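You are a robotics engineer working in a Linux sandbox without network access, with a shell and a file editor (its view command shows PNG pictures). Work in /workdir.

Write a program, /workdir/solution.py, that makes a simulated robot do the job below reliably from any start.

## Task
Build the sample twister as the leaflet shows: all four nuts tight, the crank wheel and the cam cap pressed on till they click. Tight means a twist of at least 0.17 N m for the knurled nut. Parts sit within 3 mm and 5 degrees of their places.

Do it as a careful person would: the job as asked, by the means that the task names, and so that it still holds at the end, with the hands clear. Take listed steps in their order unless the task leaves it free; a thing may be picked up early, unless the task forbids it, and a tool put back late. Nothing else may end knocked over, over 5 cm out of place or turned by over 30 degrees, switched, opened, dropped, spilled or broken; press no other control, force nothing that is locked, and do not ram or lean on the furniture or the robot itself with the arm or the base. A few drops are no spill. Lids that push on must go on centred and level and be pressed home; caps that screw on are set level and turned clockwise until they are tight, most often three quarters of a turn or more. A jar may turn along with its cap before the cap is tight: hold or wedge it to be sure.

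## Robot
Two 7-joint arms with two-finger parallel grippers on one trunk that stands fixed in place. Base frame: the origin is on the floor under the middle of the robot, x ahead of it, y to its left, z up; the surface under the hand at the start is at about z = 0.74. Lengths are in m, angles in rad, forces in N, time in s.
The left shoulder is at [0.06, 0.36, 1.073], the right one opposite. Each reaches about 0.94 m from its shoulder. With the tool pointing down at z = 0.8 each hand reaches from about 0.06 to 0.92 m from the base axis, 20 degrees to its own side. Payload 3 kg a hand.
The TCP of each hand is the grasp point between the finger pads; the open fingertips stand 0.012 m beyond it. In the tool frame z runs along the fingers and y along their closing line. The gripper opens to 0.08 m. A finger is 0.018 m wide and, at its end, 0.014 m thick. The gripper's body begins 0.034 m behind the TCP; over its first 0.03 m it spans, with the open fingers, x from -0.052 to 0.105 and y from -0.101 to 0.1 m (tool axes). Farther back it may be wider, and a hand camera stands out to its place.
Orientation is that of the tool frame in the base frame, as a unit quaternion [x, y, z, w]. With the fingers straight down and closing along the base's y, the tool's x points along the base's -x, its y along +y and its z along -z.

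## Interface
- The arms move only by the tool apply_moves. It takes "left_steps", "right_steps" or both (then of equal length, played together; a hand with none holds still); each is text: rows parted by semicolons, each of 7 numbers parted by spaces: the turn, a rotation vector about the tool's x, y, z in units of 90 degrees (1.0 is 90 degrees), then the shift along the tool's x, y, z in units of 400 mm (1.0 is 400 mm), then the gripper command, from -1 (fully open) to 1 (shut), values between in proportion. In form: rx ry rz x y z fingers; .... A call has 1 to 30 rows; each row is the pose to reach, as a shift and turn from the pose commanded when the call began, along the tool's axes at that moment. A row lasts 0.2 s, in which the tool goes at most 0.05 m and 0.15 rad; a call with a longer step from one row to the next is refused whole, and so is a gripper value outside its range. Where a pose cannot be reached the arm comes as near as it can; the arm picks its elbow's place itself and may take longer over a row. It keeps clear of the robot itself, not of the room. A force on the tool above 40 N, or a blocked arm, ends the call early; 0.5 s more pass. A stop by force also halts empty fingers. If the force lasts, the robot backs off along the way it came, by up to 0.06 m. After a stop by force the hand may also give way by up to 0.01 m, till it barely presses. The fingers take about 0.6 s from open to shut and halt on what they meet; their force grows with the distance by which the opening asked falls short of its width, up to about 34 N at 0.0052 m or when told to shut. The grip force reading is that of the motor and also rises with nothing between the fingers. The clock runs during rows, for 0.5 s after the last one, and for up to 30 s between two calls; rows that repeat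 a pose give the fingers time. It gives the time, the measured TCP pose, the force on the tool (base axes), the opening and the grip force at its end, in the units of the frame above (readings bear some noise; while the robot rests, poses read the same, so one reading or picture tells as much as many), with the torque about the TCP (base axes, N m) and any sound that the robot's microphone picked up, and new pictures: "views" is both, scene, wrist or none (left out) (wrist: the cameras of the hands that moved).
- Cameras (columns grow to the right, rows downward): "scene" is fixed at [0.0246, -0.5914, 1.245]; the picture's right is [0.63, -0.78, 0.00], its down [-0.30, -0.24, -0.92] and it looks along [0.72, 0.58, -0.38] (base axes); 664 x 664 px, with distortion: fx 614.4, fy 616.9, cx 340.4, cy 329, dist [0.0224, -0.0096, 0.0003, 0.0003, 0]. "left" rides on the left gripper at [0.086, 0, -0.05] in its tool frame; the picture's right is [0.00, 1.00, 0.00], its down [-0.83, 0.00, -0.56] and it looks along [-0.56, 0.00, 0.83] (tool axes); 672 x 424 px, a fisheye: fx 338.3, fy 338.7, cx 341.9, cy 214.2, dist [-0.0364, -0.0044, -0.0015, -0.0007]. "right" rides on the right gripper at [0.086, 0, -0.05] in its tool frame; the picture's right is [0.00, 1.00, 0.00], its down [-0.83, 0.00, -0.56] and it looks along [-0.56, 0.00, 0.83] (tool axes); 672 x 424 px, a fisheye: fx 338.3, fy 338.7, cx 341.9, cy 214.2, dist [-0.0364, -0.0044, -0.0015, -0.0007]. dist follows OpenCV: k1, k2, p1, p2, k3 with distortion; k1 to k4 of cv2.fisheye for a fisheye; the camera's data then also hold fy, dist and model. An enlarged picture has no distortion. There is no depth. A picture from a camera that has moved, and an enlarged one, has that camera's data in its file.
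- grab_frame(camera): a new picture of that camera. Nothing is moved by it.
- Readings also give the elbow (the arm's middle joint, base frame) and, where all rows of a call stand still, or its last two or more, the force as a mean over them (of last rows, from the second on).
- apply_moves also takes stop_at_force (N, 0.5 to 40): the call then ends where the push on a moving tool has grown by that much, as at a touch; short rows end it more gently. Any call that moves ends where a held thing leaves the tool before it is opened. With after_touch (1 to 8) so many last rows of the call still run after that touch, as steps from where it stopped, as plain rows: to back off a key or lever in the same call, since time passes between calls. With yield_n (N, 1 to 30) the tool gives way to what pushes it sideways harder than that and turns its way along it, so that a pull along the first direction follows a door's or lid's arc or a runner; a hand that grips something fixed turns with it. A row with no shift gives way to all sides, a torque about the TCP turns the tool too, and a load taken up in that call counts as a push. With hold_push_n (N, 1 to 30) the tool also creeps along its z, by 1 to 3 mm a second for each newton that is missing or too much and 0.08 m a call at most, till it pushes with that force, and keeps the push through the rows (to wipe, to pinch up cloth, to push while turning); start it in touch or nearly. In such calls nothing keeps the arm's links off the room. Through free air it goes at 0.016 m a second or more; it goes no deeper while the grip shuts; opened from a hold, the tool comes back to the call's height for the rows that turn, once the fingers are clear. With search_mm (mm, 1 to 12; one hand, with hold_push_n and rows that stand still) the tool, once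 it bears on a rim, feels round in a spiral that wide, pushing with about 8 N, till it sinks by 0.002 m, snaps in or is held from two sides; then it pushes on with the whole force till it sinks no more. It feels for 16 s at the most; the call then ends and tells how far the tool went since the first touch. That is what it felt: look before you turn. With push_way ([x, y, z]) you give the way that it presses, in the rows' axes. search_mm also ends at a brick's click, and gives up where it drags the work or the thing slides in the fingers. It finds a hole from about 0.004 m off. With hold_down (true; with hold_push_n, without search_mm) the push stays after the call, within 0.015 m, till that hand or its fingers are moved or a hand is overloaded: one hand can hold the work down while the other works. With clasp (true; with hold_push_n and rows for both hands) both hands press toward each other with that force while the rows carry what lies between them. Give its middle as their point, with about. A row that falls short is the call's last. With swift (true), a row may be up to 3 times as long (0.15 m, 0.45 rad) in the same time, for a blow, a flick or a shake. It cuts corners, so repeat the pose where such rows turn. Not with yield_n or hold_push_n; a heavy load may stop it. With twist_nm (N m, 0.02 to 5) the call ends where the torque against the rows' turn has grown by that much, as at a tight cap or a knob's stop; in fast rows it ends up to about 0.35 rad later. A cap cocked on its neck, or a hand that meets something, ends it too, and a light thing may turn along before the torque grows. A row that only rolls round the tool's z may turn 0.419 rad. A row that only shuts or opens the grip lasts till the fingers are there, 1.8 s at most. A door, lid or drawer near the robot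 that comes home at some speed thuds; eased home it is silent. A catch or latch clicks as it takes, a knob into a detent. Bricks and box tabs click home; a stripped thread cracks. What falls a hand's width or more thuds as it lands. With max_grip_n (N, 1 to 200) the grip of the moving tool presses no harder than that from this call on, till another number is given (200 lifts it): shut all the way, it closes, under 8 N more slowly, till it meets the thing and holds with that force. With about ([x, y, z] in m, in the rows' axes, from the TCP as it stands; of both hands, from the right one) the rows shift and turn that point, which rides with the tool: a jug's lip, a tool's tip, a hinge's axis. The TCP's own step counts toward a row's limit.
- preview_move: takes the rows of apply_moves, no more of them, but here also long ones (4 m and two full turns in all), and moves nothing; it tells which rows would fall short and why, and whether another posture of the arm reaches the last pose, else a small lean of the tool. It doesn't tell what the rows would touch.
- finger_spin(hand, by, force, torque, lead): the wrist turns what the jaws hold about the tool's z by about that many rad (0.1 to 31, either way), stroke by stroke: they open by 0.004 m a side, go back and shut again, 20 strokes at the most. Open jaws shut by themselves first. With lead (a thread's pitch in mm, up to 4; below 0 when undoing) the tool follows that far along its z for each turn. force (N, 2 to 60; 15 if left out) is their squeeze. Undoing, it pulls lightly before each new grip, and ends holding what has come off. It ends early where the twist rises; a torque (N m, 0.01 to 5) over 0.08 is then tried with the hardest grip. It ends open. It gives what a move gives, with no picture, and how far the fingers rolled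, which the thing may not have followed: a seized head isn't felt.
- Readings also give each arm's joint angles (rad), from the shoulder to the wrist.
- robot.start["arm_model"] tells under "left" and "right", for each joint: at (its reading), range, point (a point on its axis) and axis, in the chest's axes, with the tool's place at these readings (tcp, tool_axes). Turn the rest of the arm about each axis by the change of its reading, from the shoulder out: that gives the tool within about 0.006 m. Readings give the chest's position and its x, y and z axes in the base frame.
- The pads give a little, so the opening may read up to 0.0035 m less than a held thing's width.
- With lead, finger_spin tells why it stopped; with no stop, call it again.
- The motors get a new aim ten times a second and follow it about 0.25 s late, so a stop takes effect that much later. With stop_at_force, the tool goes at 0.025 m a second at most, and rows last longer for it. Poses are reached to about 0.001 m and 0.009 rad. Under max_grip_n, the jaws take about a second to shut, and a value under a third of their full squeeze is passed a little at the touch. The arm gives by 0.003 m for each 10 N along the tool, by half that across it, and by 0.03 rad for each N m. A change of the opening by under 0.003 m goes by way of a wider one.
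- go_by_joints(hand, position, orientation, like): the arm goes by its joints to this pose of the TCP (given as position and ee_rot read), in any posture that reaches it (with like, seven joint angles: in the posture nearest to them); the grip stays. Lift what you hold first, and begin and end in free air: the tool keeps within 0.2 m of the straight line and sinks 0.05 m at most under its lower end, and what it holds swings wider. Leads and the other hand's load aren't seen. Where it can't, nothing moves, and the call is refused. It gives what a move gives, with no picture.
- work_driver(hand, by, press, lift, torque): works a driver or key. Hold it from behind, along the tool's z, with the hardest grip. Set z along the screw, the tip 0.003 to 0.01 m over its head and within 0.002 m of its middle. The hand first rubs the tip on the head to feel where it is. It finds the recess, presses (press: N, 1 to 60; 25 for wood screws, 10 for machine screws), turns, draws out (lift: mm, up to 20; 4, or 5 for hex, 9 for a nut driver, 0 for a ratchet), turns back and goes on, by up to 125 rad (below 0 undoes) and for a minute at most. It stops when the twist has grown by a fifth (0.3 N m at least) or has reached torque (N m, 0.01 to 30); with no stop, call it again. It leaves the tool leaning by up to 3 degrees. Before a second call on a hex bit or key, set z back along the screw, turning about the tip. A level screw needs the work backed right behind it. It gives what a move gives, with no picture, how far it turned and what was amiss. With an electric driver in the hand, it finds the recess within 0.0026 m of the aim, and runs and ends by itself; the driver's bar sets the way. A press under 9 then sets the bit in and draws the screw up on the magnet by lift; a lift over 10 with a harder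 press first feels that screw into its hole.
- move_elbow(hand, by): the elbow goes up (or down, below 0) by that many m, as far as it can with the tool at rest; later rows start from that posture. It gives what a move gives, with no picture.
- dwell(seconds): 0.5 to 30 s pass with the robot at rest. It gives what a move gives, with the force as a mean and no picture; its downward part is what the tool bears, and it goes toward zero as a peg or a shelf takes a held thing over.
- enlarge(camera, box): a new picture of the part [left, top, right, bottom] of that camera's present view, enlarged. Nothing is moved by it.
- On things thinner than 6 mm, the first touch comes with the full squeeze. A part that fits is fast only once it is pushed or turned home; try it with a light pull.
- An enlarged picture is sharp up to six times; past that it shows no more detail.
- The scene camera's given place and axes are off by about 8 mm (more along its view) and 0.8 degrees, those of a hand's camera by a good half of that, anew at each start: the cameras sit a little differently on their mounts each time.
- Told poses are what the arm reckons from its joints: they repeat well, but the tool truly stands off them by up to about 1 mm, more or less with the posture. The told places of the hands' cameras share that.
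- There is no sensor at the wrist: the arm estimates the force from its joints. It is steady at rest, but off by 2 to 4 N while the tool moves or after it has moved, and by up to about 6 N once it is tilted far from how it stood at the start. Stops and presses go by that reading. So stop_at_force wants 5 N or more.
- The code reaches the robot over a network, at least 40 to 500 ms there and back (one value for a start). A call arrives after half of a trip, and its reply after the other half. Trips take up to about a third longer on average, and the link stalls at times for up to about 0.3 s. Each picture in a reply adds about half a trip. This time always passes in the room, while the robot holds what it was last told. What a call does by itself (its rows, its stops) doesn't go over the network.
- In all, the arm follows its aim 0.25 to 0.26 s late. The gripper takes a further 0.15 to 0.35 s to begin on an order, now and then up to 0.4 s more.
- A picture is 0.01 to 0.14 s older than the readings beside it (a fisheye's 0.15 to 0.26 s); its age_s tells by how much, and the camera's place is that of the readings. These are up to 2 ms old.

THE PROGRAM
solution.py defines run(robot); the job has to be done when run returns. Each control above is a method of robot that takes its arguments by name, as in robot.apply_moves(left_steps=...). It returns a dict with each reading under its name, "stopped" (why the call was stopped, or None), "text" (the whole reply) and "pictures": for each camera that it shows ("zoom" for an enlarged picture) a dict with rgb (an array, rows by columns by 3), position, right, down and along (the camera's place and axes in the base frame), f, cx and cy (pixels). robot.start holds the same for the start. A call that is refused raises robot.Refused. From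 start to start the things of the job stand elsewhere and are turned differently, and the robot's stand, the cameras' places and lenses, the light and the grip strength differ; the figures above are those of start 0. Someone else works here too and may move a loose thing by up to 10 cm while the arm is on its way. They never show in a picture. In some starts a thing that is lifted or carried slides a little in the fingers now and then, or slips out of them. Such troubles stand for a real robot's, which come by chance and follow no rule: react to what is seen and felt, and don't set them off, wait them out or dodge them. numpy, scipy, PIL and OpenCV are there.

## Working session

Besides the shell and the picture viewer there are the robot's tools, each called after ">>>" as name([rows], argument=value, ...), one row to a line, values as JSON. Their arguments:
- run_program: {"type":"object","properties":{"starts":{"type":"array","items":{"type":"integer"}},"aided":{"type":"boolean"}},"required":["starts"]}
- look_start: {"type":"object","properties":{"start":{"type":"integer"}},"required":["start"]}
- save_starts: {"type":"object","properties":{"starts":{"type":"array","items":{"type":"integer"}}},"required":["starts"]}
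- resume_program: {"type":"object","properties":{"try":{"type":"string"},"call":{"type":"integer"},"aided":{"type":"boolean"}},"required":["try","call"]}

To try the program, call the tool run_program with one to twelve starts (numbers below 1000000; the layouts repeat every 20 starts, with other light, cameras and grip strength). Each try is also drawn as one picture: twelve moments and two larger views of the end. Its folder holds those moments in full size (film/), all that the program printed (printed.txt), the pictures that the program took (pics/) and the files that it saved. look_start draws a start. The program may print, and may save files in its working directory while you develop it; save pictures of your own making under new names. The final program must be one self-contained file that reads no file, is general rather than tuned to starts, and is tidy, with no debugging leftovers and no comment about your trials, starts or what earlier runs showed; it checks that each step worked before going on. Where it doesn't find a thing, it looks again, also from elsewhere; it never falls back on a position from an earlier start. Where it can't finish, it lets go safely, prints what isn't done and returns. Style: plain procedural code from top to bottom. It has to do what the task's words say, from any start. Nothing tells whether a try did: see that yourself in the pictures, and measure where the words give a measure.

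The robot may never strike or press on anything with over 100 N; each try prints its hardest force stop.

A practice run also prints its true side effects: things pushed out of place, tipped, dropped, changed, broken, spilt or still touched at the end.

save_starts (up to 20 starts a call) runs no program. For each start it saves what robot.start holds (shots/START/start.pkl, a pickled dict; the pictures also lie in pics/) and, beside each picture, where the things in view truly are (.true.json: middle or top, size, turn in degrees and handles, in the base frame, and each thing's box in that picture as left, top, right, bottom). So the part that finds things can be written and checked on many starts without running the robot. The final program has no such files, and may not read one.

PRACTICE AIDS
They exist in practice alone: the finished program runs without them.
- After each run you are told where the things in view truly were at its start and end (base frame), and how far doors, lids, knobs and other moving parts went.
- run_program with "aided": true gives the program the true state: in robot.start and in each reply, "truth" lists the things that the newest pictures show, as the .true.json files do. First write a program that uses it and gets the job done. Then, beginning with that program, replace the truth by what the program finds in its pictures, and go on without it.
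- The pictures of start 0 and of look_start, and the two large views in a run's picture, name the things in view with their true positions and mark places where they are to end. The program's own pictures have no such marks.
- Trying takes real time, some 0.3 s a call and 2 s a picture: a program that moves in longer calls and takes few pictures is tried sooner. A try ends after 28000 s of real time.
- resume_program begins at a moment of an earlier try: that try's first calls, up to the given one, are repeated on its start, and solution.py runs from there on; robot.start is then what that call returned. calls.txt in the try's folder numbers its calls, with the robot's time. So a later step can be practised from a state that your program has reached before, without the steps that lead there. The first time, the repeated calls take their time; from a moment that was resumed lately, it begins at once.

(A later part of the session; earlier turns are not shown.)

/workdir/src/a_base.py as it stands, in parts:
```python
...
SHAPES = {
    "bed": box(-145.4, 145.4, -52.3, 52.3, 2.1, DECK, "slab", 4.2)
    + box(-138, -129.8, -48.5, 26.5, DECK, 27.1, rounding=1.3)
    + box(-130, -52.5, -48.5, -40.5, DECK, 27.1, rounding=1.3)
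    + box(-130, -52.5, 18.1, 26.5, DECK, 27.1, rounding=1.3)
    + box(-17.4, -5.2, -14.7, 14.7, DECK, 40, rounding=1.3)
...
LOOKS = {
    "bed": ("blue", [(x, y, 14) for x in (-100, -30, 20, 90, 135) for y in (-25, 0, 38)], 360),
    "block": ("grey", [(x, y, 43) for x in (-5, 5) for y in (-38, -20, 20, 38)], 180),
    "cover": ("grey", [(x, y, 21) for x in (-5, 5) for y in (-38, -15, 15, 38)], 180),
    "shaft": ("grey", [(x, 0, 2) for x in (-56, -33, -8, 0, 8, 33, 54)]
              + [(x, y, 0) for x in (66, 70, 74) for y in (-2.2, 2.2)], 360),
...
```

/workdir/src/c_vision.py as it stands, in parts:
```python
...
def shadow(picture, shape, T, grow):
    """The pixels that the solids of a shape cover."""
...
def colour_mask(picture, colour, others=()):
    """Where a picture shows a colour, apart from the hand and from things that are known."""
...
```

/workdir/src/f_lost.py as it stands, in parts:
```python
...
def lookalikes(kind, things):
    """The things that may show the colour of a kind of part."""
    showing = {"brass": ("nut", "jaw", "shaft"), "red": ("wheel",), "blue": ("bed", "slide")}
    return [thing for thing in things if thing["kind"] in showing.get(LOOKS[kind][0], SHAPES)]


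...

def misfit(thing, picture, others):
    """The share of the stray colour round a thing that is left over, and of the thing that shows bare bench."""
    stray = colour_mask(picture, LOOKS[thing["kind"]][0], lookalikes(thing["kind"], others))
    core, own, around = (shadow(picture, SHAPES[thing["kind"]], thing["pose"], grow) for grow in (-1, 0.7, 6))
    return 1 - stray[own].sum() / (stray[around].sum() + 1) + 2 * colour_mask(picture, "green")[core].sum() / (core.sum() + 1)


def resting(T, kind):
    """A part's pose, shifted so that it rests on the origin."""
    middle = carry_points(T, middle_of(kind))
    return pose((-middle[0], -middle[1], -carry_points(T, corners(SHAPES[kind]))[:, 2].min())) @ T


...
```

```bash
cd /workdir; cat src/g_*.py
```

```text
# ---------------------------------------------------------------- picking up

# How each part is gripped to be fitted: the TCP in the part's frame, the hand's yaws there with the
# best one first, the width between the pads, and the fingers' opening on their way to it and from it.
GRIPS = {
    "block": ((0, 0, 34), (90,), 20, 34),
    "cover": ((0, 0, 24), (90,), 20, 34),
    "shaft": ((0, 0, 5), (180, 0), 14, 30),
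    "nut": ((0, 0, 14.5), (90,), 24.4, 38),
    "wheel": ((6.2, 0, 5), (180,), 58, 74),
    "slide": ((0, 0, 34), (0, 180), 58, 74),
    "spring": ((0, 0, 7), (0,), 19.2, 32),
    "jaw": ((0, -2.8, 18.5), (90,), 50, 64),
    "lever": ((0, 0, 16), (90, 270), 30, 44),
    "cap": ((0, 0, 16), (90,), 18, 32),
}
CLOSE_UP = np.array([6, 6, 0.7, 0.15, 0.15, 6])


def choose_grip(hand, part, lie):
    """The grip for fitting a part that has the pose lie, and the twin that it is gripped as; or None."""
    place, yaws, _, width = GRIPS[part["kind"]]
    choices = []
    for rank, yaw in enumerate(yaws):
        for twin in twins(part["kind"]):
            grip = twin @ hand_pose(place, yaw)
            T = lie @ grip
            if T[2, 2] < -0.975 and within_reach(hand, T):
                cost = max(abs(wrap(hand_yaw(T) + 15 * SIDE[hand])), 20) + 100 * rank + 2e4 * (1 + T[2, 2])
                choices.append((cost, grip, twin))
    for _, grip, twin in sorted(choices, key=lambda choice: choice[0]):
        if not collides(lie @ grip, width, others_than(part)):
            return grip, twin
    return None


def take_hold(hand, part, grip, thickness):
    """Comes down on a part and shuts the fingers on it."""
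    T = part["pose"] @ grip
    move(hand, raised(T, 30), rest=1)
    if move(hand, T, step=5, stop_at_force=8) or abs(set_fingers(hand, 0) - thickness + 1) > 3.5:
        raise Lost
    part["held"], state["gripped"][hand] = inv(grip), opening(hand)


def pick_up(hand, part, grip):
    """Looks at a part from close by and grips it to be fitted."""
    kind = part["kind"]
    _, _, thickness, width = GRIPS[kind]
    set_fingers(hand, width)
    middle = carry_points(part["pose"], middle_of(kind))
    picture = look_from(hand, raised(part["pose"] @ grip, 60), middle, radius_of(kind) + 30)
    part["slack"] = CLOSE_UP
    if not follow(part, picture, others_than(part), 25) or collides(part["pose"] @ grip, width, others_than(part), 0):
        raise Lost
    log('close', brief(part))
    take_hold(hand, part, grip, thickness)


def let_go(hand, part, width):
    set_fingers(hand, width)
    part.pop("held", None)
    move(hand, raised(tool(hand), 60), step=20, rest=3)


# ---------------------------------------------------------------- setting up a part that lies badly

# Where else each part can be pinched: the closing line, the width, and points between the pads.
PINCHES = {
    "block": [(X, 20, [(0, y, z) for y in (-34, -20, 20, 34) for z in (10, 34)] + [(0, 0, 10), (0, 0, 24)]),
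              (Z, 44, [(0, y, 22) for y in (-34, -22, 22, 34)])],
    "cover": [(X, 20, [(0, y, 11) for y in (-34, -22, 22, 34)] + [(0, 0, 17)]),
              (Z, 22, [(0, y, 11) for y in (-34, -22, 22, 34)])],
    "shaft": [(Y, 14, [(0, 0, 0)]), (Y, 26, [(-32, 0, 0), (32, 0, 0)])],
    "nut": [(X, 24.4, [(0, 0, z) for z in (7.3, 10, 12.5)])],
    "wheel": [(Y, 58, [(6.2, 0, 0), (8.6, 0, 0)])],
    "slide": [(Y, 58, [(x, 0, z) for x in (-26, 0, 26) for z in (10, 26)]),
              (X, 75, [(0, y, z) for y in (-18, 0, 18) for z in (10, 26)]),
              (Z, 52, [(x, 20, 26) for x in (-20, 0, 26)])],
    "spring": [(Y, 19.2, [(x, 0, 0) for x in (-7, 0, 7)])],
    "jaw": [(X, 50, [(0, y, 9.5) for y in (-2.5, 2.5)]), (Y, 13.2, [(x, 0, 9.5) for x in (-17, 0, 17)]),
            (Z, 15.8, [(x, y, 7.9) for x in (-17, 0, 17) for y in (-2.5, 2.5)])],
    "lever": [(X, 30, [(0, 0, 6.7)]), (X, 14, [(0, -40, 7)]), (Z, 13.4, [(0, 0, 6.7)])],
    "cap": [(X, 18, [(0, 0, z) for z in (5, 7.5, 10)])],
}

# The ways to put a part down on the way to upright: the side that points up, the number of further
# moves that it then takes, and how many degrees off that lie it may be let go.
BAR_LIES = [(Z, 0, 18), (Y, 1, 6), (-Y, 1, 6), (X, 2, 12), (-X, 2, 12), (-Z, 2, 18)]
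LIES = {
    "block": BAR_LIES,
    "cover": BAR_LIES,
    "shaft": [(Z, 0, 0)],
    "nut": [(Z, 0, 24), (Y, 1, 18), (-Y, 1, 18), (-Z, 2, 18)],
    "wheel": [(Z, 0, 6), (X, 1, 24)],
    "slide": [(Z, 0, 12), (X, 1, 12), (-X, 1, 12), (Y, 1.5, 12), (-Y, 1.5, 12)],
    "spring": [(Z, 0, 30)],
    "jaw": [(Z, 0, 24), (Y, 1, 24), (-Y, 1, 24)],
    "lever": [(Z, 0, 12)],
    "cap": [(Z, 0, 24), (Y, 1, 18), (-Y, 1, 18), (-Z, 2, 18)],
}


@cache
def pinch_grips(kind):
    """All grips on a part, in its frame, with their widths and with how poor they are."""
    grips, widths, costs = [], [], []
    for axis, width, points in PINCHES[kind]:
        for point, closing, ahead in product(points, (axis, -axis), circle(axis, 60)):
            turn = np.c_[np.cross(closing, ahead), closing, ahead]
            for aside, back in product((-4, 0, 4), (2, 5, 8)):
                grips.append(pose(point + turn @ (aside, 0, -back), turn))
                widths.append(width)
                costs.append(abs(aside) + (back - 2) ** 2 + norm(point - middle_of(kind)) / 4)
    return np.array(grips), np.array(widths), np.array(costs)


def lowest_points(poses, points):
    return np.concatenate([(batch[:, 2, :3] @ points.T).min(1) + batch[:, 2, 3]
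                           for batch in np.array_split(poses, len(poses) // 2000 + 1)])


def ways_to_turn(kind, T, below=3):
    """Yields the ways to take a part that lies at T and to put it down, the best first.

    Each has the grip and its width; for a level bench at the origin, the hand's pose as it lets go and
    the pose that the part then sinks into; and the number of further moves, which is under below."""
    grips, widths, grip_costs = pinch_grips(kind)
    hand_points = corners(gripper_shape(widths.max() + 8))
    moves, ways = [], [np.zeros((0, 3))]
    for twin in twins(kind):
        picks = T @ twin @ grips
        usable = np.flatnonzero((picks[:, 2, 2] < -0.45) & (abs(picks[:, 2, 1]) < 0.6))
        usable = usable[lowest_points(picks[usable], hand_points) > bench_height(T[:3, 3])[0] + 1]
        pick_costs = grip_costs + 40 * picks[:, 2, 2] + 80 * abs(picks[:, 2, 1]) - 20 * twin[2, 2] * (kind == "wheel")
        for (up, further, most), axis in product(LIES[kind], (X, Y, Z)):
            chosen = usable[abs(grips[usable, :3, 1] @ axis) > 0.9]
            if further < below and up @ axis == 0 and len(chosen):
                lie = pose(turn=np.array([axis, np.cross(up, axis), up]))
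                for tilt in range(-most, most + 1, 6):
                    drop = resting(pose(turn=rot("x", tilt)) @ lie, kind)
                    places = drop @ grips[chosen]
                    good = (places[:, 2, 2] < -0.3) & (lowest_points(places, hand_points) > 2)
                    costs = 150 * further + 2 * abs(tilt) + pick_costs[chosen] + 40 * places[:, 2, 2]
                    ways.append(np.c_[costs, chosen, np.full(len(chosen), len(moves))][good])
                    moves.append((twin, drop, resting(lie, kind), further))
    ways = np.vstack(ways)
    for _, i, j in ways[np.argsort(ways[:, 0])].astype(int):
        twin, drop, lie, further = moves[j]
        yield twin @ grips[i], widths[i], drop @ grips[i], lie @ inv(twin), further


def taken_places(part):
    """Where on the bench there is something other than a part."""
    return KDTree(np.vstack([surface_points(thing)[::3] for thing in others_than(part)] + state["cradles"])[:, :2])


def roominess(hand, spots, taken):
    """How good places are to work at: with room round them and near the middle of a hand's side."""
    return np.minimum(taken.query(spots[..., :2])[0], 100) - 0.15 * norm(spots[..., :2] - (700, 150 * SIDE[hand]), axis=-1)


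def free_spots(hand, taken):
    """The best level places to put a part down at."""
    spots = np.array([(x, y * SIDE[hand], 0.0) for x in range(620, 831, 15) for y in range(-120, 481, 15)])
    spots[:, 2] = bench_height(spots)
    level = np.all([bench_height(spots + 30 * way) == spots[:, 2] for way in circle(Z, 8)], 0)
    merit = roominess(hand, spots, taken)
    merit[~level | [not within_reach(hand, hand_pose(spot + (15, 0, 10))) for spot in spots]] = -np.inf
    chosen = []
    for _ in range(6):
        chosen.append(spots[merit.argmax()])
        merit[norm(spots - chosen[-1], axis=1) < 60] = -np.inf
    return chosen


def has_room(kind, T, taken):
    points = carry_points(T, np.vstack([own_surface(kind)[::3], corners(SHAPES[kind], 8)]))
    return np.ptp(bench_height(points)) == 0 and on_bench(points, 25).all() and taken.query(points[:, :2])[0].min() > 5


def hand_fits(hand, T, width, things):
    """Whether a hand can come straight down to T, and stays off the leaflet and the wall."""
    x, y, _ = carry_points(T, corners(gripper_shape(width))).T
    return (within_reach(hand, T) and not ((y > 620) | (y > 170) & (x > 925)).any()
            and not any(collides(raised(T, height), width, things) for height in (0, 12, 28)))


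def can_go_on(fitter, part, T, further):
    """Whether a part that is put down at T can be taken for its next move."""
    if further == 0:
        return choose_grip(fitter, part, T) is not None
    picks = [(T @ grip, thickness) for grip, thickness, *_ in islice(ways_to_turn(part["kind"], T, further), 0, 40, 2)]
    return any(pick[0, 2] > -0.3 and abs(wrist_turn(hand, pick)) < 160
               and hand_fits(hand, pick, min(thickness + 16, 80), others_than(part))
               for pick, thickness in picks for hand in HANDS)


def plan_turn(fitter, part, skip):
    """How to move a part so that it stands upright where the fitter's hand can take it, or nearer to that."""
    kind, others, taken = part["kind"], others_than(part), taken_places(part)
    frames = [(rank / 3, pose(spot, rot("z", yaw)))
              for rank, spot in enumerate(free_spots(fitter, taken)) for yaw in range(0, 360, 30)]
    deadline, tried, fits = time.process_time() + 60, set(), {}
    for grip, thickness, place, lie, further in ways_to_turn(kind, part["pose"]):
        pick, width = part["pose"] @ grip, min(thickness + 16, 80)
        for hand in (fitter, HANDS[fitter == "left"]):
            gist = hand, further, *np.round(5 * np.r_[pick[:3, 1], pick[:3, 2], place[:3, 2]])
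            if gist in tried or time.process_time() > deadline:
                continue
            if (hand, grip.tobytes()) not in fits:
                fits[hand, grip.tobytes()] = hand_fits(hand, pick, width, others + [part])
            if not fits[hand, grip.tobytes()]:
                continue
            tried.add(gist)
            way_there = route(hand, tool(hand), pick)
            if not can_follow(hand, way_there):
                continue
            costs = [rank + abs(wrist_turn(hand, T @ place)) / 150 - 2 * (T @ place)[0, 2] for rank, T in frames]
            for _, frame in (frames[i] for i in np.argsort(costs)):
                if (has_room(kind, frame @ lie, taken) and hand_fits(hand, frame @ place, width, others)
                        and can_go_on(fitter, part, frame @ lie, further)
                        and can_follow(hand, way_there + route(hand, pick, frame @ place, CLEAR + radius_of(kind)))):
                    if skip == 0:
                        return hand, grip, thickness, frame @ place, frame @ lie
                    skip -= 1
                    break
    return None


def turn_over(part, hand, grip, thickness, T, rest):
    """Takes a part with a grip and lets it go at the hand's pose T, so that it sinks into the pose rest."""
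    log('turn', hand, thickness, 'pick', (part["pose"] @ grip)[:3, 2:].T.ravel(), 'place', T[:3, 2:].T.ravel(), rest[2, :3])
    width = min(thickness + 16, 80)
    take_turn(hand)
    set_fingers(hand, width)
    travel(hand, raised(part["pose"] @ grip, 40))
    take_hold(hand, part, grip, thickness)
    move(hand, raised(tool(hand), 20), step=10)
    travel(hand, raised(T, 12), rest=1, clear=CLEAR + radius_of(part["kind"]))
    move(hand, raised(T, -0.5), step=3, stop_at_force=6)
    part["pose"] = rest
    let_go(hand, part, width)
    if not inspect(part, carry_points(rest, middle_of(part["kind"]))):
        raise Lost


def clashes(thing, others):
    """How many points of a thing lie in others or in the boards, and points of the others in it."""
    points = surface_points(thing)
    return (points[:, 2] < bench_height(points) - 3).sum() + sum(
        inside(SHAPES[a["kind"]], carry_points(inv(a["pose"]), surface_points(b)), -1).sum()
        for other in others for a, b in ((thing, other), (other, thing)))


def free_shifts(fitter, part):
    """The straight shifts for which a part has a free way, those that give it most room first."""
    others, taken, shifts = others_than(part), taken_places(part), []
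    allowed = clashes(part, others) + 2
    for way in circle(Z, 16):
        for length in range(5, 131, 5):
            moved = dict(part, pose=pose(length * way) @ part["pose"])
            if clashes(moved, others) > allowed or not on_bench(surface_points(moved), 15).all():
                break
            if length in (35, 65, 95, 125):
                middle = carry_points(moved["pose"], middle_of(part["kind"]))
                shifts.append((roominess(fitter, middle, taken) - 0.1 * length, (length - 5) * way))
    return [shift for _, shift in sorted(shifts, key=lambda entry: -entry[0])]


def push_aside(fitter, part):
    """Pushes a part to a place with more room, with shut fingers. Tells whether there was a way to."""
    others, points = others_than(part), surface_points(part)
    middle = carry_points(part["pose"], middle_of(part["kind"]))
    hands = sorted(HANDS, key=lambda hand: -SIDE[hand] * middle[1])
    for shift, lean, height, hand in product(free_shifts(fitter, part), (0, 30), (4, 11), hands):
        way = shift / norm(shift)
        run_up = 20 + ((middle - points) @ way).max()
        tip = np.r_[middle[:2], points[:, 2].min() + height + lean / 6] - run_up * way
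        for yaw in sorted(range(-90, 91, 30), key=lambda yaw: abs(wrap(2 * yaw - np.degrees(2 * np.arctan2(way[1], way[0]))))):
            start = hand_pose(tip, yaw, lean) @ pose(-FINGERTIP * Z)
            path = [pose(share * (shift + 10 * way)) @ start for share in np.linspace(0, 1, 6)]
            if (hand_fits(hand, start, 0, [part]) and all(hand_fits(hand, T, 0, others) for T in path)
                    and can_follow(hand, route(hand, tool(hand), start) + path[-1:])):
                log('nudge', hand, tip, shift, yaw, lean)
                take_turn(hand)
                set_fingers(hand, 0)
                travel(hand, raised(start, 40))
                if not move(hand, start, step=5, stop_at_force=8):
                    move(hand, path[-1], step=5, stop_at_force=12)
                move(hand, pose(-5 * way) @ tool(hand), raised(tool(hand), 60), step=20)
                part["pose"] = pose(shift) @ part["pose"]
                find_part(part)
                return True
    return False


def clear_neighbour(fitter, part, distance):
    """Takes away the nearest loose part within a distance of a part. Tells whether there was one to take."""
    surface = KDTree(surface_points(part))
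    gaps = [(surface.query(surface_points(other))[0].min(), other) for other in loose_parts()
            if other is not part and other["kind"] not in AXIS_HEIGHT]
    for gap, other in sorted(gaps, key=lambda entry: entry[0]):
        if gap < distance and (plan := plan_turn(fitter, other, 0)):
            try:
                turn_over(other, *plan)
            except Lost:
                recover(other)
            return True
    return False


def put_aside(hand, part):
    """Lays a held part down at a free place."""
    spot = free_spots(hand, taken_places(part))[0]
    T = pose(spot) @ resting(tool(hand) @ part["held"], part["kind"]) @ inv(part["held"])
    travel(hand, raised(T, 15), clear=CLEAR + radius_of(part["kind"]))
    move(hand, T, step=3, stop_at_force=6)
    let_go(hand, part, opening(hand) + 14)
```

```bash
cd /workdir; cat src/h_*.py src/i_*.py; cat dev/hooks.py dev/common.py dev/plain.py dev/lab.py; cat dev/ev.sh dev/lg.sh
```

```text
# ---------------------------------------------------------------- setting parts on their seats

# For each part: how far from its seat it first meets something, how far from it the push ends,
# and where it is held, from its seat, for the camera to see both.
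SEATING = {
    "block": (80, 8, (0, 0, 108)),
    "shaft": (15.5, 0.5, (0, 0, 45)),
    "cover": (36, 4.5, (0, 0, 62)),
    "nut": (14, 6, (0, 0, 28)),
    "wheel": (15, 0.5, (-35, 0, 80)),
    "slide": (11, 0, (20, 0, 45)),
    "spring": (51, 4, (0, 65, 62)),
    "jaw": (16, 0.5, (0, 0, 40)),
    "lever": (26, 0.5, (0, 0, 42)),
    "cap": (13, 0.5, (0, 0, 30)),
}
NUT_TORQUE = 0.3         # N m
IN_FINGERS = np.array([3, 0.4, 3, 0.4, 4, 0.6])
SLIDES = [(x, 0, z, 0, turn, 0) for x in (0, -6, 6) for z in (0, 6) for turn in (0, -12, 12)]


def measure_held(part, picture, others):
    """Fits a held part to a picture, trying the ways in which it may have slid if it does not fit well."""
    trials = []
    for slide in SLIDES:
        trials.append(dict(part, pose=picture["tool"] @ from_vector(slide) @ part["held"], slack=IN_FINGERS))
        fit(trials[-1:], [picture], others)
        if trials[0]["support"] > ENOUGH.get(part["kind"], 0.45) * 1.5:
            break
    best = max(trials, key=lambda trial: trial["support"] + 0.2 * (trial is trials[0]))
    part.update(pose=best["pose"], slack=IN_FINGERS, held=inv(picture["tool"]) @ best["pose"])


def sight(hand, part, base, seat):
    """Brings a held part near its seat on base and measures both in one picture."""
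    for _ in range(4):
        held = part["held"]
        travel(hand, base["pose"] @ pose(SEATING[part["kind"]][2]) @ seat @ inv(held), rest=3)
        picture = take_picture(hand, (2 * tool(hand) @ held + base["pose"] @ seat)[:3, 3] / 3, 90)
        measure_held(part, picture, others_than(part))
        trial = dict(base, slack=CLOSE_UP)
        fit([part, trial], [picture], others_than(part, base))
        part["held"] = inv(picture["tool"]) @ part["pose"]
        log('sight', brief(part), brief(trial), 'slid', to_vector(part["held"] @ inv(held)), 'base', to_vector(inv(base["pose"]) @ trial["pose"]))
        if not seen_well(trial):
            locate_bed(hand)
            continue
        put_bed(trial["pose"] @ inv(base["pose"]) @ state["bed"]["pose"])
        if same_place(part["kind"], part["held"], held, 4, 5):
            return


def push_along(hand, way, distance):
    """Goes slowly along a way till it has gone the distance or sticks. Tells what is left."""
    start = tool(hand)[:3, 3]
    left = distance
    for _ in range(6):
        limit = 8 if distance - left < 8 else 12
        move(hand, pose(way * left) @ tool(hand), step=2, stop_at_force=limit)
        before, left = left, distance - (tool(hand)[:3, 3] - start) @ way
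        if before - left < 0.7 or left < 1:
            break
    return left


def way_on(kind, base):
    return -base["pose"][:3, 0] if kind == "wheel" else -Z


def under_way(part, base, seat):
    """Whether a part is on its seat or has begun to go onto it."""
    kind, goal = part["kind"], base["pose"] @ seat
    way = way_on(kind, base)
    left = (goal - part["pose"])[:3, 3] @ way
    return left < SEATING[kind][0] and same_place(kind, pose(left * way) @ part["pose"], goal, 2.5, 7)


def slip_on(hand, part, base, seat):
    """Leads a held part onto its seat. Where it sticks, tries again a little to one side."""
    entry, gap, _ = SEATING[part["kind"]]
    for aside in (0, 0, 1, 2, 3, 4):
        sight(hand, part, base, seat)
        way = way_on(part["kind"], base)
        T = pose(1.3 * (aside > 0) * circle(way, 4)[aside - 1]) @ base["pose"] @ seat @ inv(part["held"])
        before = pose(-(entry + 14) * way) @ T
        move(hand, raised(before, max(0, tool(hand)[2, 3] - before[2, 3])))
        for distance, step in ((14, 20), (7, 4), (3, 2)):
            move(hand, pose(-(entry + distance) * way) @ T, step=step)
        left = push_along(hand, way, (T - tool(hand))[:3, 3] @ way - gap)
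        log('left', round(left, 1), 'off aim', to_vector(inv(pose(-gap * way) @ T) @ tool(hand)))
        if left <= 2.5:
            return
        move(hand, pose(-(entry + 14 - gap - left) * way) @ tool(hand), step=10)
    raise Stuck(f"a {part['kind']} does not go on")


def press_home(hand, way):
    """Pushes ever harder till the click is heard."""
    for limit in (12, 15, 18, 22):
        if not state["heard"]:
            move(hand, pose(8 * way) @ tool(hand), step=1, stop_at_force=limit)
    return bool(state["heard"])


def tighten(hand, part):
    """Runs a nut down its thread till the twist has risen well over what is asked."""
    place, _, _, width = GRIPS["nut"]
    square = hand_pose(carry_points(tool(hand) @ part["held"], place), hand_yaw(tool(hand)))
    if not same_place("nut", square, tool(hand), 1.5, 2):
        set_fingers(hand, width)
        move(hand, square, step=3)
        set_fingers(hand, 0)
    torque = min(NUT_TORQUE, 0.011 * state["readings"][hand + "_grip_force"])      # what the pads surely bear
    for _ in range(5):
        if command("finger_spin", hand=hand, by=31, force=22, torque=torque, lead=1.0)["stopped"]:
            log('nut before top-up', [(t['centre'], t['yaw']) for t in truth() if 'nut' in t['name'] and t['centre'][2] > 0.8][:4])
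            command("finger_spin", hand=hand, by=1.0, force=60, torque=NUT_TORQUE, lead=1.0)
            log('nut after top-up', [(t['centre'], t['yaw']) for t in truth() if 'nut' in t['name'] and t['centre'][2] > 0.8][:4])
            return True
    return False


def on_seat(part, goal):
    return same_place(part["kind"], part["pose"], goal, 3, 5)


def check_seat(hand, part, base, seat):
    """Whether a part that has just been let go is seen on its seat, from there or else from other sides."""
    centre = carry_points(base["pose"] @ seat, middle_of(part["kind"]))
    views = [view_pose(centre, 180, yaw_of(base["pose"]) + turn) for turn in (90, 135, 45)]
    for view in views if part["kind"] == "spring" else [tool(hand)] + views:
        picture = look_from(hand, view, centre, 90)
        part.update(pose=base["pose"] @ seat, slack=np.array([2, 2, 2, 2, 2, 3.0]))
        trial = dict(base, slack=CLOSE_UP)
        fit([part, trial], [picture], others_than(part, base))
        log('check', brief(part), brief(trial), to_vector(inv(trial["pose"] @ seat) @ part["pose"]))
        part["pose"] = base["pose"] @ inv(trial["pose"]) @ part["pose"]
        if seen_well(part) and on_seat(part, base["pose"] @ seat):
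            return True
    return False


def fit_part(hand, part, base, place, grip, twin):
    """Takes a part to its seat, or on from where it has stopped on it, makes it fast and lets go."""
    kind, seat = part["kind"], pose(place) @ inv(twin)
    begun = under_way(part, base, seat)
    pick_up(hand, part, grip)
    state["heard"] = ""
    way = way_on(kind, base)
    if not begun or push_along(hand, way, (base["pose"] @ seat - part["pose"])[:3, 3] @ way - SEATING[kind][1] + 1) > 3.5:
        move(hand, pose(-20 * (way if begun else -Z)) @ tool(hand), step=10)
        slip_on(hand, part, base, seat)
    if kind == "nut":
        part["loose"] = not tighten(hand, part)
    elif kind in ("wheel", "cap"):
        part["loose"] = not press_home(hand, way)
    let_go(hand, part, GRIPS[kind][3])
    if not check_seat(hand, part, base, seat):
        raise Lost


def mount(hand, part, base, place):
    """Fetches a part and fits it at a place on base, wherever it has got to meanwhile."""
    part["loose"] = part["kind"] in ("nut", "wheel", "cap")
    failures = 0
    log('=====', part["kind"])
    if part["astray"]:
        find_part(part)
    for _ in range(20):
        if on_seat(part, base["pose"] @ pose(place)) and not part["loose"]:
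            part["fitted"] = True
            return
        try:
            if grip := choose_grip(hand, part, part["pose"]):
                fit_part(hand, part, base, place, *grip)
            elif plan := plan_turn(hand, part, failures // 2 % 3):
                turn_over(part, *plan)
            elif not (clear_neighbour(hand, part, 35) or push_aside(hand, part) or clear_neighbour(hand, part, 110)):
                raise Stuck(f"a {part['kind']} lies where it cannot be taken")
        except Lost:
            log('LOST', part["kind"])
            failures += 1
            recover(part)
    raise Stuck(f"a {part['kind']} could not be fitted")


# ---------------------------------------------------------------- the leaflet's steps

STEPS = ([("right", "block", "bed", (x, 0, DECK)) for x in (60, 125)]
         + [("right", "shaft", "bed", (92.5, 0, 60))]
         + [("right", "cover", "bed", (x, 0, 60)) for x in (60, 125)]
         + [("right", "nut", "bed", (x, y, 82)) for x, y in STUDS]
         + [("right", "wheel", "bed", (154.8, 0, 60)),
            ("left", "slide", "bed", (-91.8, -11.1, DECK)),
            ("left", "spring", "bed", (-35.8, 0, 25.8)),
            ("left", "jaw", "slide", (0, 4.2, 36)),
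            ("left", "lever", "slide", (0, PIN, 39.1)),
            ("left", "cap", "slide", (0, PIN, 52.5))])


def next_part(hand, kind):
    """The loose part of a kind that lies nearest to the robot and to the bed."""
    return min((t for t in state["things"] if t["kind"] == kind and not t["fitted"]),
               key=lambda t: (t["astray"], t["pose"][0, 3] + SIDE[hand] * t["pose"][1, 3]))


def prepare():
    """Finds the boards, the parts and the bed, and draws the bed near."""
    if not any(survey_bench(x) for x in (600, 560, 650)):
        raise Stuck("the two boards are not to be seen")
    for board in state["boards"]:
        if not any(survey_board(board, yaw) for yaw in (0, 25, -25)):
            raise Stuck("the parts on a board are not to be seen")
    state["cradles"] = [surface_points(thing)[::4] for thing in others_than() if thing["kind"] in AXIS_HEIGHT]
    state["bed"] = new_thing("bed", pose((840, 40, TABLE), rot("z", -90)))
    state["things"].append(state["bed"])
    draw_bed_near()


def clear_hands():
    """Lays down what a hand may still hold, and takes both hands away."""
    for hand, part in product(HANDS, state["things"]):
        if state["gripped"][hand] and "held" in part:
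            with suppress(Lost):
                put_aside(hand, part)
    for hand in HANDS:
        state["gripped"][hand] = 0
        take_turn(hand)


def run(robot):
    start_up(robot)
    steps = list(STEPS)
    try:
        prepare()
        while steps:
            hand, kind, base, place = steps[0]
            mount(hand, next_part(hand, kind), next(t for t in state["things"] if t["kind"] == base), place)
            steps.pop(0)
        print("The twister is built.")
    except (Stuck, robot.Refused) as trouble:
        print(f"Stopped: {trouble}. Not fitted: {', '.join(step[1] for step in steps)}.")
    clear_hands()


import pickle, time, traceback, sys, resource
np.set_printoptions(precision=2, suppress=True, linewidth=200)
SHOTS = []
LOG = open('log.txt', 'w')
def log(*a):
    print(f"[{state.get('calls', 0)} t={state['readings']['t']:.0f}]", *a, file=LOG, flush=True)
_take = take_picture
def take_picture(hand, centre=None, radius=None):
    for i in range(len(SHOTS)):
        if 'rgb' in SHOTS[i] and sys.getrefcount(SHOTS[i]) <= 2: del SHOTS[i]['rgb']; SHOTS[i]['cache'] = {}
    p = _take(hand, centre, radius); cv2.imwrite(f'shot{len(SHOTS)}.png', p['rgb'][..., ::-1], [cv2.IMWRITE_PNG_COMPRESSION, 1]); SHOTS.append(p); state['calls'] = state.get('calls', 0) + 1
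    p['things'] = [dict(t) for t in state['things']]; p['mount'] = state['mount'][hand].copy()
    log('picture', len(SHOTS) - 1, hand); return p
_command = command
def command(control, **arguments):
    r = _command(control, **arguments); state['calls'] = state.get('calls', 0) + 1
    h = arguments.get('hand') or ('left' if 'left_steps' in arguments else 'right')
    T = tool(h); R = state['readings']
    extra = {k: v for k, v in arguments.items() if 'steps' not in k and k != 'hand'}
    known = ('stopped', 'text', 't', 'pictures', 'truth', 'right_mean force')
    more = {k: v for k, v in r.items() if k not in known and not k.startswith(('left_', 'right_', 'chest', 'left joints', 'right joints', 'stops so', 'stopped in'))}
    log('   ', control if control != 'apply_moves' else '', h[0], T[:3, 3], f"yaw={hand_yaw(T):.1f} F={R[h+'_force']} M={R[h+'_ft_torque']} w={opening(h):.1f} gf={R[h+'_grip_force']}", extra or '', more or '', (r['stopped'] or '').replace('stopped in ','').replace('the force on the tool ','')[:70])
    return r
def truth():
    out = {}
    for cam in ('scene', 'left', 'right'):
        r = state['robot'].grab_frame(camera=cam)
        for t in r.get('truth') or []:
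            out[(t['name'], tuple(t['centre']))] = t
    return list(out.values())
def strip(p): return {k: ({} if k == 'cache' else v) for k, v in p.items() if k != 'rgb'}
def dump(name='shots.pkl', **more):
    pickle.dump(dict(shots=[strip(p) for p in SHOTS], mount=state['mount'], white=state['white'], boards=state['boards'], things=state['things'], **more), open(name, 'wb'))
def brief(t):
    T = t['pose']; return f"{t['kind']}({T[0,3]:.1f},{T[1,3]:.1f},{T[2,3]:.1f},{yaw_of(T):.1f}|{t.get('support',0):.2f})"
def save(name):
    keep = {k: v for k, v in state.items() if k not in ('robot', 'readings', 'overviews')}
    keep['readings'] = {k: v for k, v in state['readings'].items() if k not in ('pictures', 'truth')}
    pickle.dump(keep, open(f'state_{name}.pkl', 'wb')); print(name, state['calls'], end='; ')
def restore(robot, path):
    state.update(pickle.load(open('/workdir/runs/' + path, 'rb')), robot=robot)
    state.setdefault('readings', dict(robot.start))
_fit = fit
def fit(things, pictures, *a, **k):
    _fit(things, pictures, *a, **k)
    if len(pictures) == 1 and len(things) > 1: pictures[0]['after'] = [dict(t) for t in things] + [dict(t) for t in (a[0] if a else ())]

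class Spy:
    """logs every truth entry that is new"""
    def __init__(self, robot): self._r = robot; self.start = robot.start; self.Refused = robot.Refused; self.seen = set(); self.quiet = True; self.note(robot.start)
    def note(self, r):
        new = []
        for t in r.get('truth') or []:
            key = (t['name'], tuple(round(c * 1000) for c in t['centre']), t['yaw'], t['tilt'])
            if not any(k[0] == key[0] and norm(np.subtract(k[1], key[1])) < 2.5 and abs(wrap(k[2] - key[2])) < 3 and abs(k[3] - key[3]) < 2 for k in self.seen):
                self.seen.add(key); new.append(f"{t['name'].split()[-1]}{key[1]} y{t['yaw']:.0f} t{t['tilt']}")
        if new and 'readings' in state: log('TRUTH', '; '.join(new))
    def __getattr__(self, name):
        def call(**k):
            r = getattr(self._r, name)(**k)
            if r.get('pictures'): self.note(r)
            return r
        return call
_run = run
def run(robot):
    t0 = time.time()
    try:
        _run(Spy(robot))
    except Exception:
        log(traceback.format_exc())
        print(traceback.format_exc()[-200:])
    print(round(time.time() - t0), 's', resource.getrusage(resource.RUSAGE_SELF).ru_maxrss // 1024, 'MB')
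    dump()
def tighten(hand, part): return True
SEATING['nut'] = (8, 0, (0, 0, 22))
STEPS = [(h, k, b, (p[0], p[1], 88) if k == 'nut' else p) for h, k, b, p in STEPS]
_sight = sight
RNG = np.random.default_rng(int(time.time() * 1000) % 100000)
def sight(hand, part, base, seat):
    if not part.get('dropped') and RNG.random() < SHARE:
        part['dropped'] = True
        hover = base["pose"] @ pose(SEATING[part["kind"]][2]) @ seat @ inv(part["held"])
        way = route(hand, tool(hand), hover); share = RNG.uniform(0, 1.2)
        place = way[0][:3, 3] + min(share, 1) * (way[-2] - way[0])[:3, 3]
        if RNG.random() < 0.5:
            place = tool(hand)[:3, 3] + (RNG.normal() * 4, RNG.normal() * 4, RNG.uniform(25, 110))
            move(hand, hand_pose(place, hand_yaw(tool(hand)), RNG.uniform(-LEAN, LEAN)))
        else: travel(hand, hand_pose(place, hand_yaw(tool(hand)), RNG.uniform(-LEAN, LEAN)))
        log('DROP', part['kind'], place)
        set_fingers(hand, opening(hand) + 8); move(hand, tool(hand), rest=4); state['gripped'][hand] = 10
        raise Lost
    _sight(hand, part, base, seat)
_follow_ok = can_follow
def can_follow(hand, goals):
    state['calls'] += 1
    try: r = state["robot"].preview_move(**{hand + "_steps": rows_text(hand, tool(hand), goals)})
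    except state['robot'].Refused as e: log('preview refused', e); return False
    T = goals[-1]; ok = "every row is in reach" in r["text"]
    log('preview', hand, len(goals), T[:3, 3].round(), T[:3, 2], round(hand_yaw(T)), r['text'][:200].replace('\n', ' '))
    return ok
SHARE, LEAN = 0.8, 15
_mount = mount
def mount(hand, part, base, place):
    if state.get('skip' + hand): return
    try: _mount(hand, part, base, place)
    except Stuck as e:
        log('STUCK', e); print('STUCK', e); state['skip' + hand] = True; clear_hands()
        if hand == 'right': STEPS[:] = STEPS

#!/bin/bash
# ev.sh RUN [from-call] [to-call]: the events of a run
/workdir/dev/lg.sh $1 250 | grep "=====\|DROP\|LOST\|inspect\|review\| turn \|nudge\|STUCK\|left the\|refused\|Error\|heard\|left -\?[3-9]\.\|left [1-9][0-9]$X" | sed 's/np.float32//; s/array//; s/ (the readings.*//; s/; the commanded.*//; s/ t=[0-9]*//; s/\([0-9][0-9]\)\.[0-9]*/\1/g; s/F=\[[^]]*\] //' | awk -v a=${2:-0} -v b=${3:-99999} '{n=substr($1,2)+0; if(n>=a&&n<=b)print}' | cut -c1-${W:-140}
#!/bin/bash
# lg.sh RUN : the log without plain moves
grep -v "^\[[0-9]* t=[0-9]*\]      [rl] .*gf=[-0-9.]* *\({'stop_at_force': [0-9]*}\)\? *$" /workdir/runs/$1/log.txt | sed -e "s/{'by': 31[^}]*}//; s/{'stop_at_force': \([0-9]*\)}/S\1/; s/(right hand)//; s/(left hand)//; s/changed by as much.*/chg/; s/ M=\[[^]]*\]//; s/  */ /g" | cut -c1-${2:-200}
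```

```bash
cd /workdir; python3 - <<'E'
import re
p='src/f_lost.py'; s=open(p).read()
a=s.index('def misfit'); b=s.index('def resting')
s=s[:a]+'''def misfit(thing, picture, others):
    """The share of the stray colour round a thing that the thing does not account for."""
    stray = colour_mask(picture, LOOKS[thing["kind"]][0], lookalikes(thing["kind"], others))
    own, around = (shadow(picture, SHAPES[thing["kind"]], thing["pose"], grow) for grow in (0.7, 6))
    return 1 - stray[own].sum() / (stray[around].sum() + 1)


'''+s[b:]
open(p,'w').write(s)
E
ls runs | tail -20; awk '{n=substr($1,2)+0; if(n>=775&&n<=846)print}' runs/021_start18/log.txt | grep -v preview | cut -c1-220 | head -90
```

```text
018_start8
018_start9
019_start10
019_start12
019_start2
019_start7
020_start1
020_start11
020_start12
020_start13
020_start3
020_start4
020_start5
020_start6
021_start13
021_start14
021_start15
021_start16
021_start17
021_start18
[775 t=1480] picture 257 left
[776 t=1484]      l [794.5 223.1 950.5] yaw=69.9 F=[-2.1, 0.3, -0.3] M=[0.07, -0.18, -0.31] w=25.0 gf=0.0   
[777 t=1484] picture 258 left
[778 t=1486]      l [803.6 253.9 898.9] yaw=70.4 F=[-1.8, -0.5, -0.5] M=[-0.01, -0.18, -0.19] w=25.0 gf=0.0   
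[779 t=1486] picture 259 left
[780 t=1489]      l [774.6 295.9 898.7] yaw=-0.0 F=[-1.4, -0.1, 0.9] M=[0.02, -0.08, -0.21] w=25.0 gf=0.1   
[781 t=1489] picture 260 left
[782 t=1493]      l [803.8 337.  898.6] yaw=-70.0 F=[-0.5, -0.4, -0.2] M=[-0.11, -0.05, -0.26] w=25.0 gf=0.0   
[783 t=1493] picture 261 left
[783 t=1493] inspect cap [818.77 295.57 756.6 ] ('cap(819.1,296.0,749.1,-118.9|0.96)', 1.05, array([-0.,  0.,  1.]))
[784 t=1498]      l [803.8 337.  898.6] yaw=-70.0 F=[-0.2, -0.5, 0.0] M=[-0.1, -0.07, -0.21] w=32.0 gf=0.1   
[785 t=1501]      l [819.  296.4 824.7] yaw=-28.8 F=[-0.3, 0.1, 1.4] M=[0.02, 0.0, -0.29] w=32.0 gf=0.1   
[786 t=1501] picture 262 left
[786 t=1501] close cap(819.1,295.8,749.1,-118.9|0.91)
[787 t=1502]      l [818.8 295.4 794.9] yaw=-28.8 F=[-2.1, -1.3, 1.1] M=[0.1, -0.21, -0.18] w=32.0 gf=0.1   
[788 t=1504]      l [818.5 295.6 765.4] yaw=-29.0 F=[-0.5, -0.4, 0.0] M=[0.02, -0.06, -0.26] w=32.0 gf=0.1 {'stop_at_force': 8}  
[789 t=1506]      l [819.1 295.9 765.8] yaw=-29.0 F=[-1.2, -1.0, -0.6] M=[0.0, -0.13, -0.24] w=16.7 gf=29.5   
[790 t=1507]      l [819.7 296.1 785.8] yaw=-29.0 F=[-1.2, 0.4, 0.2] M=[-0.3, -0.12, -0.17] w=16.7 gf=30.4   
[791 t=1510]      l [620.4 142.5 855.4] yaw=-3.8 F=[-2.0, -1.7, -0.3] M=[0.22, -0.12, -0.18] w=16.7 gf=30.0   
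[791 t=1510] TRUTH cap(620, 143, 847) y-68 t0
[792 t=1510] picture 263 left
[792 t=1510] sight cap(623.3,142.3,837.4,-93.8|0.78) slide(640.0,141.2,757.3,-93.7|0.66) slid [-2.26 -0.05  2.07 -0.02 -1.92 -0.  ] base [-0.17 -0.11 -0.03  0.03 -0.01  0.01]
[793 t=1511]      l [619.2 142.2 855.4] yaw=-3.8 F=[-2.1, -1.7, 0.0] M=[0.15, -0.25, -0.14] w=16.7 gf=30.0   
[794 t=1512]      l [619.3 142.3 855.3] yaw=-3.8 F=[-2.3, -1.3, 0.1] M=[0.14, -0.33, -0.1] w=16.7 gf=30.1   
[795 t=1513]      l [619.8 143.8 847.7] yaw=-3.3 F=[-2.6, -1.6, 0.4] M=[0.1, -0.34, -0.32] w=16.7 gf=30.0   
[796 t=1515]      l [618.9 142.2 843.9] yaw=-3.8 F=[-3.5, -1.4, 0.5] M=[0.05, -0.42, -0.33] w=16.7 gf=30.2   
[797 t=1517]      l [619.1 142.  837.8] yaw=-3.8 F=[-2.0, -0.3, 2.4] M=[-0.1, -0.19, -0.19] w=16.7 gf=30.0 {'stop_at_force': 8}  row 6 (left hand): changed by as much as was asked; the commanded pose
[798 t=1518]      l [619.4 141.8 837.8] yaw=-3.8 F=[-1.8, 0.2, 3.1] M=[-0.01, -0.11, -0.16] w=16.7 gf=30.0 {'stop_at_force': 8}  row 4 (left hand): changed by as much as was asked; the commanded pose
[798 t=1518] left 9.4 off aim [ 0.02 -0.73 -9.44  0.03 -0.42  0.11]
[799 t=1519]      l [618.4 141.8 854. ] yaw=-3.9 F=[-2.7, -1.1, -0.7] M=[0.1, -0.1, -0.27] w=16.7 gf=29.8   
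[800 t=1521]      l [619.3 142.4 858. ] yaw=-3.8 F=[-2.1, -1.9, -0.8] M=[0.11, -0.36, -0.25] w=16.7 gf=29.8   
[800 t=1521] TRUTH cap(619, 143, 849) y-68 t2
[801 t=1521] picture 264 left
[801 t=1521] sight cap(622.1,142.5,839.7,-93.8|0.83) slide(639.9,141.4,757.7,-93.8|0.65) slid [-0.57  0.25  0.13  0.01  0.32  0.  ] base [-0.22 -0.07  0.38  0.01  0.01 -0.12]
[802 t=1522]      l [618.7 143.2 858.3] yaw=-3.3 F=[-1.3, -1.3, -0.5] M=[0.19, -0.16, -0.33] w=16.7 gf=30.1   
[803 t=1523]      l [618.7 142.4 854.8] yaw=-4.2 F=[-0.3, -0.8, 0.0] M=[0.11, 0.01, -0.18] w=16.7 gf=29.6   
[804 t=1524]      l [618.4 142.6 848.9] yaw=-3.7 F=[-0.5, -1.0, 0.2] M=[0.13, -0.07, -0.15] w=16.7 gf=30.2   
[805 t=1525]      l [618.7 142.4 844.3] yaw=-3.7 F=[-0.6, -1.5, -0.2] M=[0.01, -0.05, -0.18] w=16.7 gf=29.9   
[806 t=1527]      l [618.6 142.4 837.6] yaw=-3.7 F=[-0.5, -1.9, 1.1] M=[0.15, 0.04, -0.14] w=16.7 gf=30.0 {'stop_at_force': 8}  row 7 (left hand): changed by as much as was asked; the commanded pose
[807 t=1529]      l [618.9 142.2 837.6] yaw=-3.7 F=[-1.0, -1.9, 1.5] M=[0.14, -0.2, -0.2] w=16.7 gf=29.8 {'stop_at_force': 8}  row 4 (left hand): changed by as much as was asked; the commanded pose
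[807 t=1529] left 8.7 off aim [-0.18 -0.35 -8.73  0.06 -0.09 -0.12]
[808 t=1530]      l [618.1 142.7 855.3] yaw=-3.7 F=[-1.7, -1.0, -0.7] M=[0.0, -0.18, -0.24] w=16.7 gf=30.6   
[809 t=1531]      l [618.6 142.6 858.1] yaw=-3.7 F=[-1.2, -1.5, -0.8] M=[0.07, 0.01, -0.29] w=16.7 gf=30.0   
[810 t=1531] picture 265 left
[810 t=1531] sight cap(621.5,142.7,839.6,-93.7|0.80) slide(640.1,141.3,757.8,-93.9|0.65) slid [-0.12 -0.02  0.17 -0.01  0.   -0.  ] base [ 0.1   0.2   0.12  0.03  0.02 -0.12]
[811 t=1533]      l [618.7 141.1 857.9] yaw=-4.2 F=[-0.3, -1.1, 0.0] M=[-0.16, 0.05, -0.28] w=16.7 gf=30.2   
[812 t=1534]      l [618.5 141.3 855.9] yaw=-3.7 F=[-0.6, -0.9, -0.2] M=[-0.21, -0.16, -0.33] w=16.7 gf=29.7   
[813 t=1534]      l [618.5 140.9 848.3] yaw=-4.2 F=[-1.5, -0.8, 0.6] M=[0.16, -0.14, -0.1] w=16.7 gf=30.3   
[814 t=1536]      l [618.5 141.3 844.8] yaw=-3.4 F=[-1.3, -0.7, 1.3] M=[0.06, -0.14, -0.22] w=16.7 gf=30.0   
[815 t=1538]      l [619.  141.1 837.7] yaw=-3.7 F=[-0.5, -1.0, 0.9] M=[-0.04, -0.04, -0.14] w=16.7 gf=30.4 {'stop_at_force': 8}  row 7 (left hand): changed by as much as was asked; the commanded pose
[816 t=1539]      l [619.1 141.  837.7] yaw=-3.7 F=[-1.2, -1.5, 1.1] M=[0.02, -0.05, -0.12] w=16.7 gf=30.3 {'stop_at_force': 8}  row 4 (left hand): changed by as much as was asked; the commanded pose
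[816 t=1539] left 8.5 off aim [-0.33 -0.17 -8.55  0.3  -0.18 -0.24]
[817 t=1540]      l [619.1 140.9 854.8] yaw=-3.7 F=[-3.2, -1.3, -0.6] M=[0.03, -0.32, -0.26] w=16.7 gf=30.1   
[818 t=1542]      l [618.6 142.4 859.2] yaw=-4.1 F=[-3.1, -1.5, 0.4] M=[0.01, -0.32, -0.17] w=16.7 gf=30.2   
[819 t=1542] picture 266 left
[819 t=1542] sight cap(621.6,142.5,840.7,-94.1|0.80) slide(640.0,141.3,758.0,-93.8|0.60) slid [ 0.12 -0.02  0.06 -0.01 -0.14 -0.  ] base [ 0.01 -0.14  0.16  0.01 -0.    0.1 ]
[820 t=1543]      l [617.3 142.4 859.3] yaw=-3.6 F=[-2.8, -2.1, -0.1] M=[0.2, -0.27, -0.13] w=16.7 gf=29.9   
[821 t=1544]      l [616.2 143.1 855.2] yaw=-3.6 F=[-2.7, -1.8, 0.6] M=[0.2, -0.3, -0.1] w=16.7 gf=29.7   
[822 t=1545]      l [618.4 142.  849.1] yaw=-4.1 F=[-2.8, -0.6, 0.3] M=[-0.07, -0.33, -0.3] w=16.7 gf=29.7   
[823 t=1546]      l [616.5 142.8 844.7] yaw=-4.1 F=[-2.7, -0.7, -1.1] M=[-0.07, -0.21, -0.09] w=16.7 gf=30.1   
[824 t=1548]      l [617.1 142.2 837.6] yaw=-4.1 F=[-2.2, -0.4, 0.1] M=[-0.1, -0.14, -0.24] w=16.7 gf=30.1 {'stop_at_force': 8}  row 7 (left hand): changed by as much as was asked; the commanded pose
[825 t=1550]      l [617.4 142.  837.6] yaw=-4.1 F=[-1.9, 0.0, 0.4] M=[-0.15, -0.11, -0.25] w=16.7 gf=30.2 {'stop_at_force': 8}  row 4 (left hand): changed by as much as was asked; the commanded pose
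[825 t=1550] left 8.2 off aim [ 0.03 -0.48 -8.24  0.16 -0.31  0.32]
[826 t=1551]      l [616.7 142.6 855.7] yaw=-4.1 F=[-1.4, -0.6, -0.7] M=[0.11, 0.06, -0.37] w=16.7 gf=30.4   
[827 t=1552]      l [618.8 142.1 858.4] yaw=-3.7 F=[-1.4, -0.3, -0.1] M=[-0.01, -0.01, -0.25] w=16.7 gf=29.7   
[828 t=1552] picture 267 left
[828 t=1552] sight cap(621.7,142.2,840.1,-93.7|0.77) slide(640.6,140.9,758.0,-93.6|0.50) slid [ 0.02 -0.05 -0.21 -0.    0.01 -0.  ] base [ 0.34  0.66 -0.01  0.06 -0.02  0.19]
[829 t=1554]      l [619.2 143.8 858.4] yaw=-3.7 F=[-1.5, 0.5, -0.7] M=[0.01, -0.25, -0.24] w=16.7 gf=30.1   
[830 t=1555]      l [618.5 143.1 856.2] yaw=-3.2 F=[-0.1, 0.7, -0.2] M=[-0.09, 0.09, -0.18] w=16.7 gf=30.0   
[831 t=1556]      l [619.3 143.3 848.3] yaw=-3.6 F=[-0.2, -0.1, -0.1] M=[0.0, -0.18, -0.16] w=16.7 gf=30.2   
[832 t=1557]      l [619.2 143.6 844.4] yaw=-3.7 F=[0.7, 0.6, 0.1] M=[-0.06, 0.05, -0.34] w=16.7 gf=29.7   
[833 t=1559]      l [619.6 143.5 837.5] yaw=-3.7 F=[0.8, 0.1, 1.0] M=[0.0, 0.22, -0.24] w=16.7 gf=30.0 {'stop_at_force': 8}  row 8 (left hand): changed by as much as was asked; the commanded pose
[834 t=1561]      l [619.8 143.4 837.5] yaw=-3.7 F=[-0.1, -0.2, 0.9] M=[-0.02, 0.05, -0.26] w=16.7 gf=29.5 {'stop_at_force': 8}  row 4 (left hand): changed by as much as was asked; the commanded pose
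[834 t=1561] left 8.4 off aim [-0.47  0.03 -8.39  0.04  0.22  0.05]
[835 t=1562]      l [619.2 143.7 854.9] yaw=-3.7 F=[-1.2, -1.3, 0.6] M=[0.1, -0.22, -0.28] w=16.7 gf=30.4   
[836 t=1563]      l [618.9 142.1 858.8] yaw=-3.7 F=[-1.7, -1.2, 0.9] M=[0.11, -0.15, -0.22] w=16.7 gf=30.1   
[837 t=1563] picture 268 left
[837 t=1563] sight cap(621.6,141.9,840.3,-93.7|0.78) slide(640.0,141.1,757.7,-93.8|0.62) slid [ 0.06 -0.17  0.2  -0.04  0.05 -0.  ] base [-0.16 -0.63 -0.26  0.   -0.   -0.19]
[838 t=1564]      l [619.2 142.9 858.8] yaw=-3.7 F=[-1.7, -1.1, 0.3] M=[0.07, -0.12, -0.25] w=16.7 gf=30.4   
[839 t=1566]      l [620.2 142.4 855.3] yaw=-4.1 F=[-1.4, 0.2, 0.7] M=[-0.14, -0.24, -0.12] w=16.7 gf=30.0   
[840 t=1567]      l [620.2 142.3 849.4] yaw=-3.6 F=[-1.2, -0.7, 0.7] M=[-0.04, -0.09, -0.25] w=16.7 gf=30.2   
[841 t=1568]      l [619.4 142.6 844.1] yaw=-4.1 F=[-0.8, -0.2, 0.7] M=[-0.08, -0.07, -0.23] w=16.7 gf=30.4   
[842 t=1570]      l [620.3 142.2 837.5] yaw=-4.1 F=[-2.4, 0.5, 1.1] M=[-0.11, -0.31, -0.13] w=16.7 gf=30.6 {'stop_at_force': 8}  row 7 (left hand): changed by as much as was asked; the commanded pose
[843 t=1571]      l [620.1 142.5 837.5] yaw=-4.1 F=[-2.0, 0.4, 1.0] M=[-0.04, -0.11, -0.2] w=16.7 gf=30.0 {'stop_at_force': 8}  row 4 (left hand): changed by as much as was asked; the commanded pose
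[843 t=1571] left 8.4 off aim [-0.01 -0.04 -8.44 -0.01  0.05  0.32]
[844 t=1572]      l [619.4 142.7 854.8] yaw=-4.1 F=[-2.4, 0.3, -0.5] M=[0.03, -0.27, -0.09] w=16.7 gf=29.6   
[844 t=1572] STUCK a cap does not go on
[845 t=1575]      l [812.7 180.9 773.7] yaw=-3.9 F=[-3.1, 0.8, 0.9] M=[-0.08, -0.38, -0.2] w=16.7 gf=29.9   
[846 t=1577]      l [812.6 180.  759.3] yaw=-4.2 F=[-2.7, 0.6, 0.2] M=[-0.2, -0.28, -0.27] w=16.6 gf=30.3 {'stop_at_force': 6}  
```

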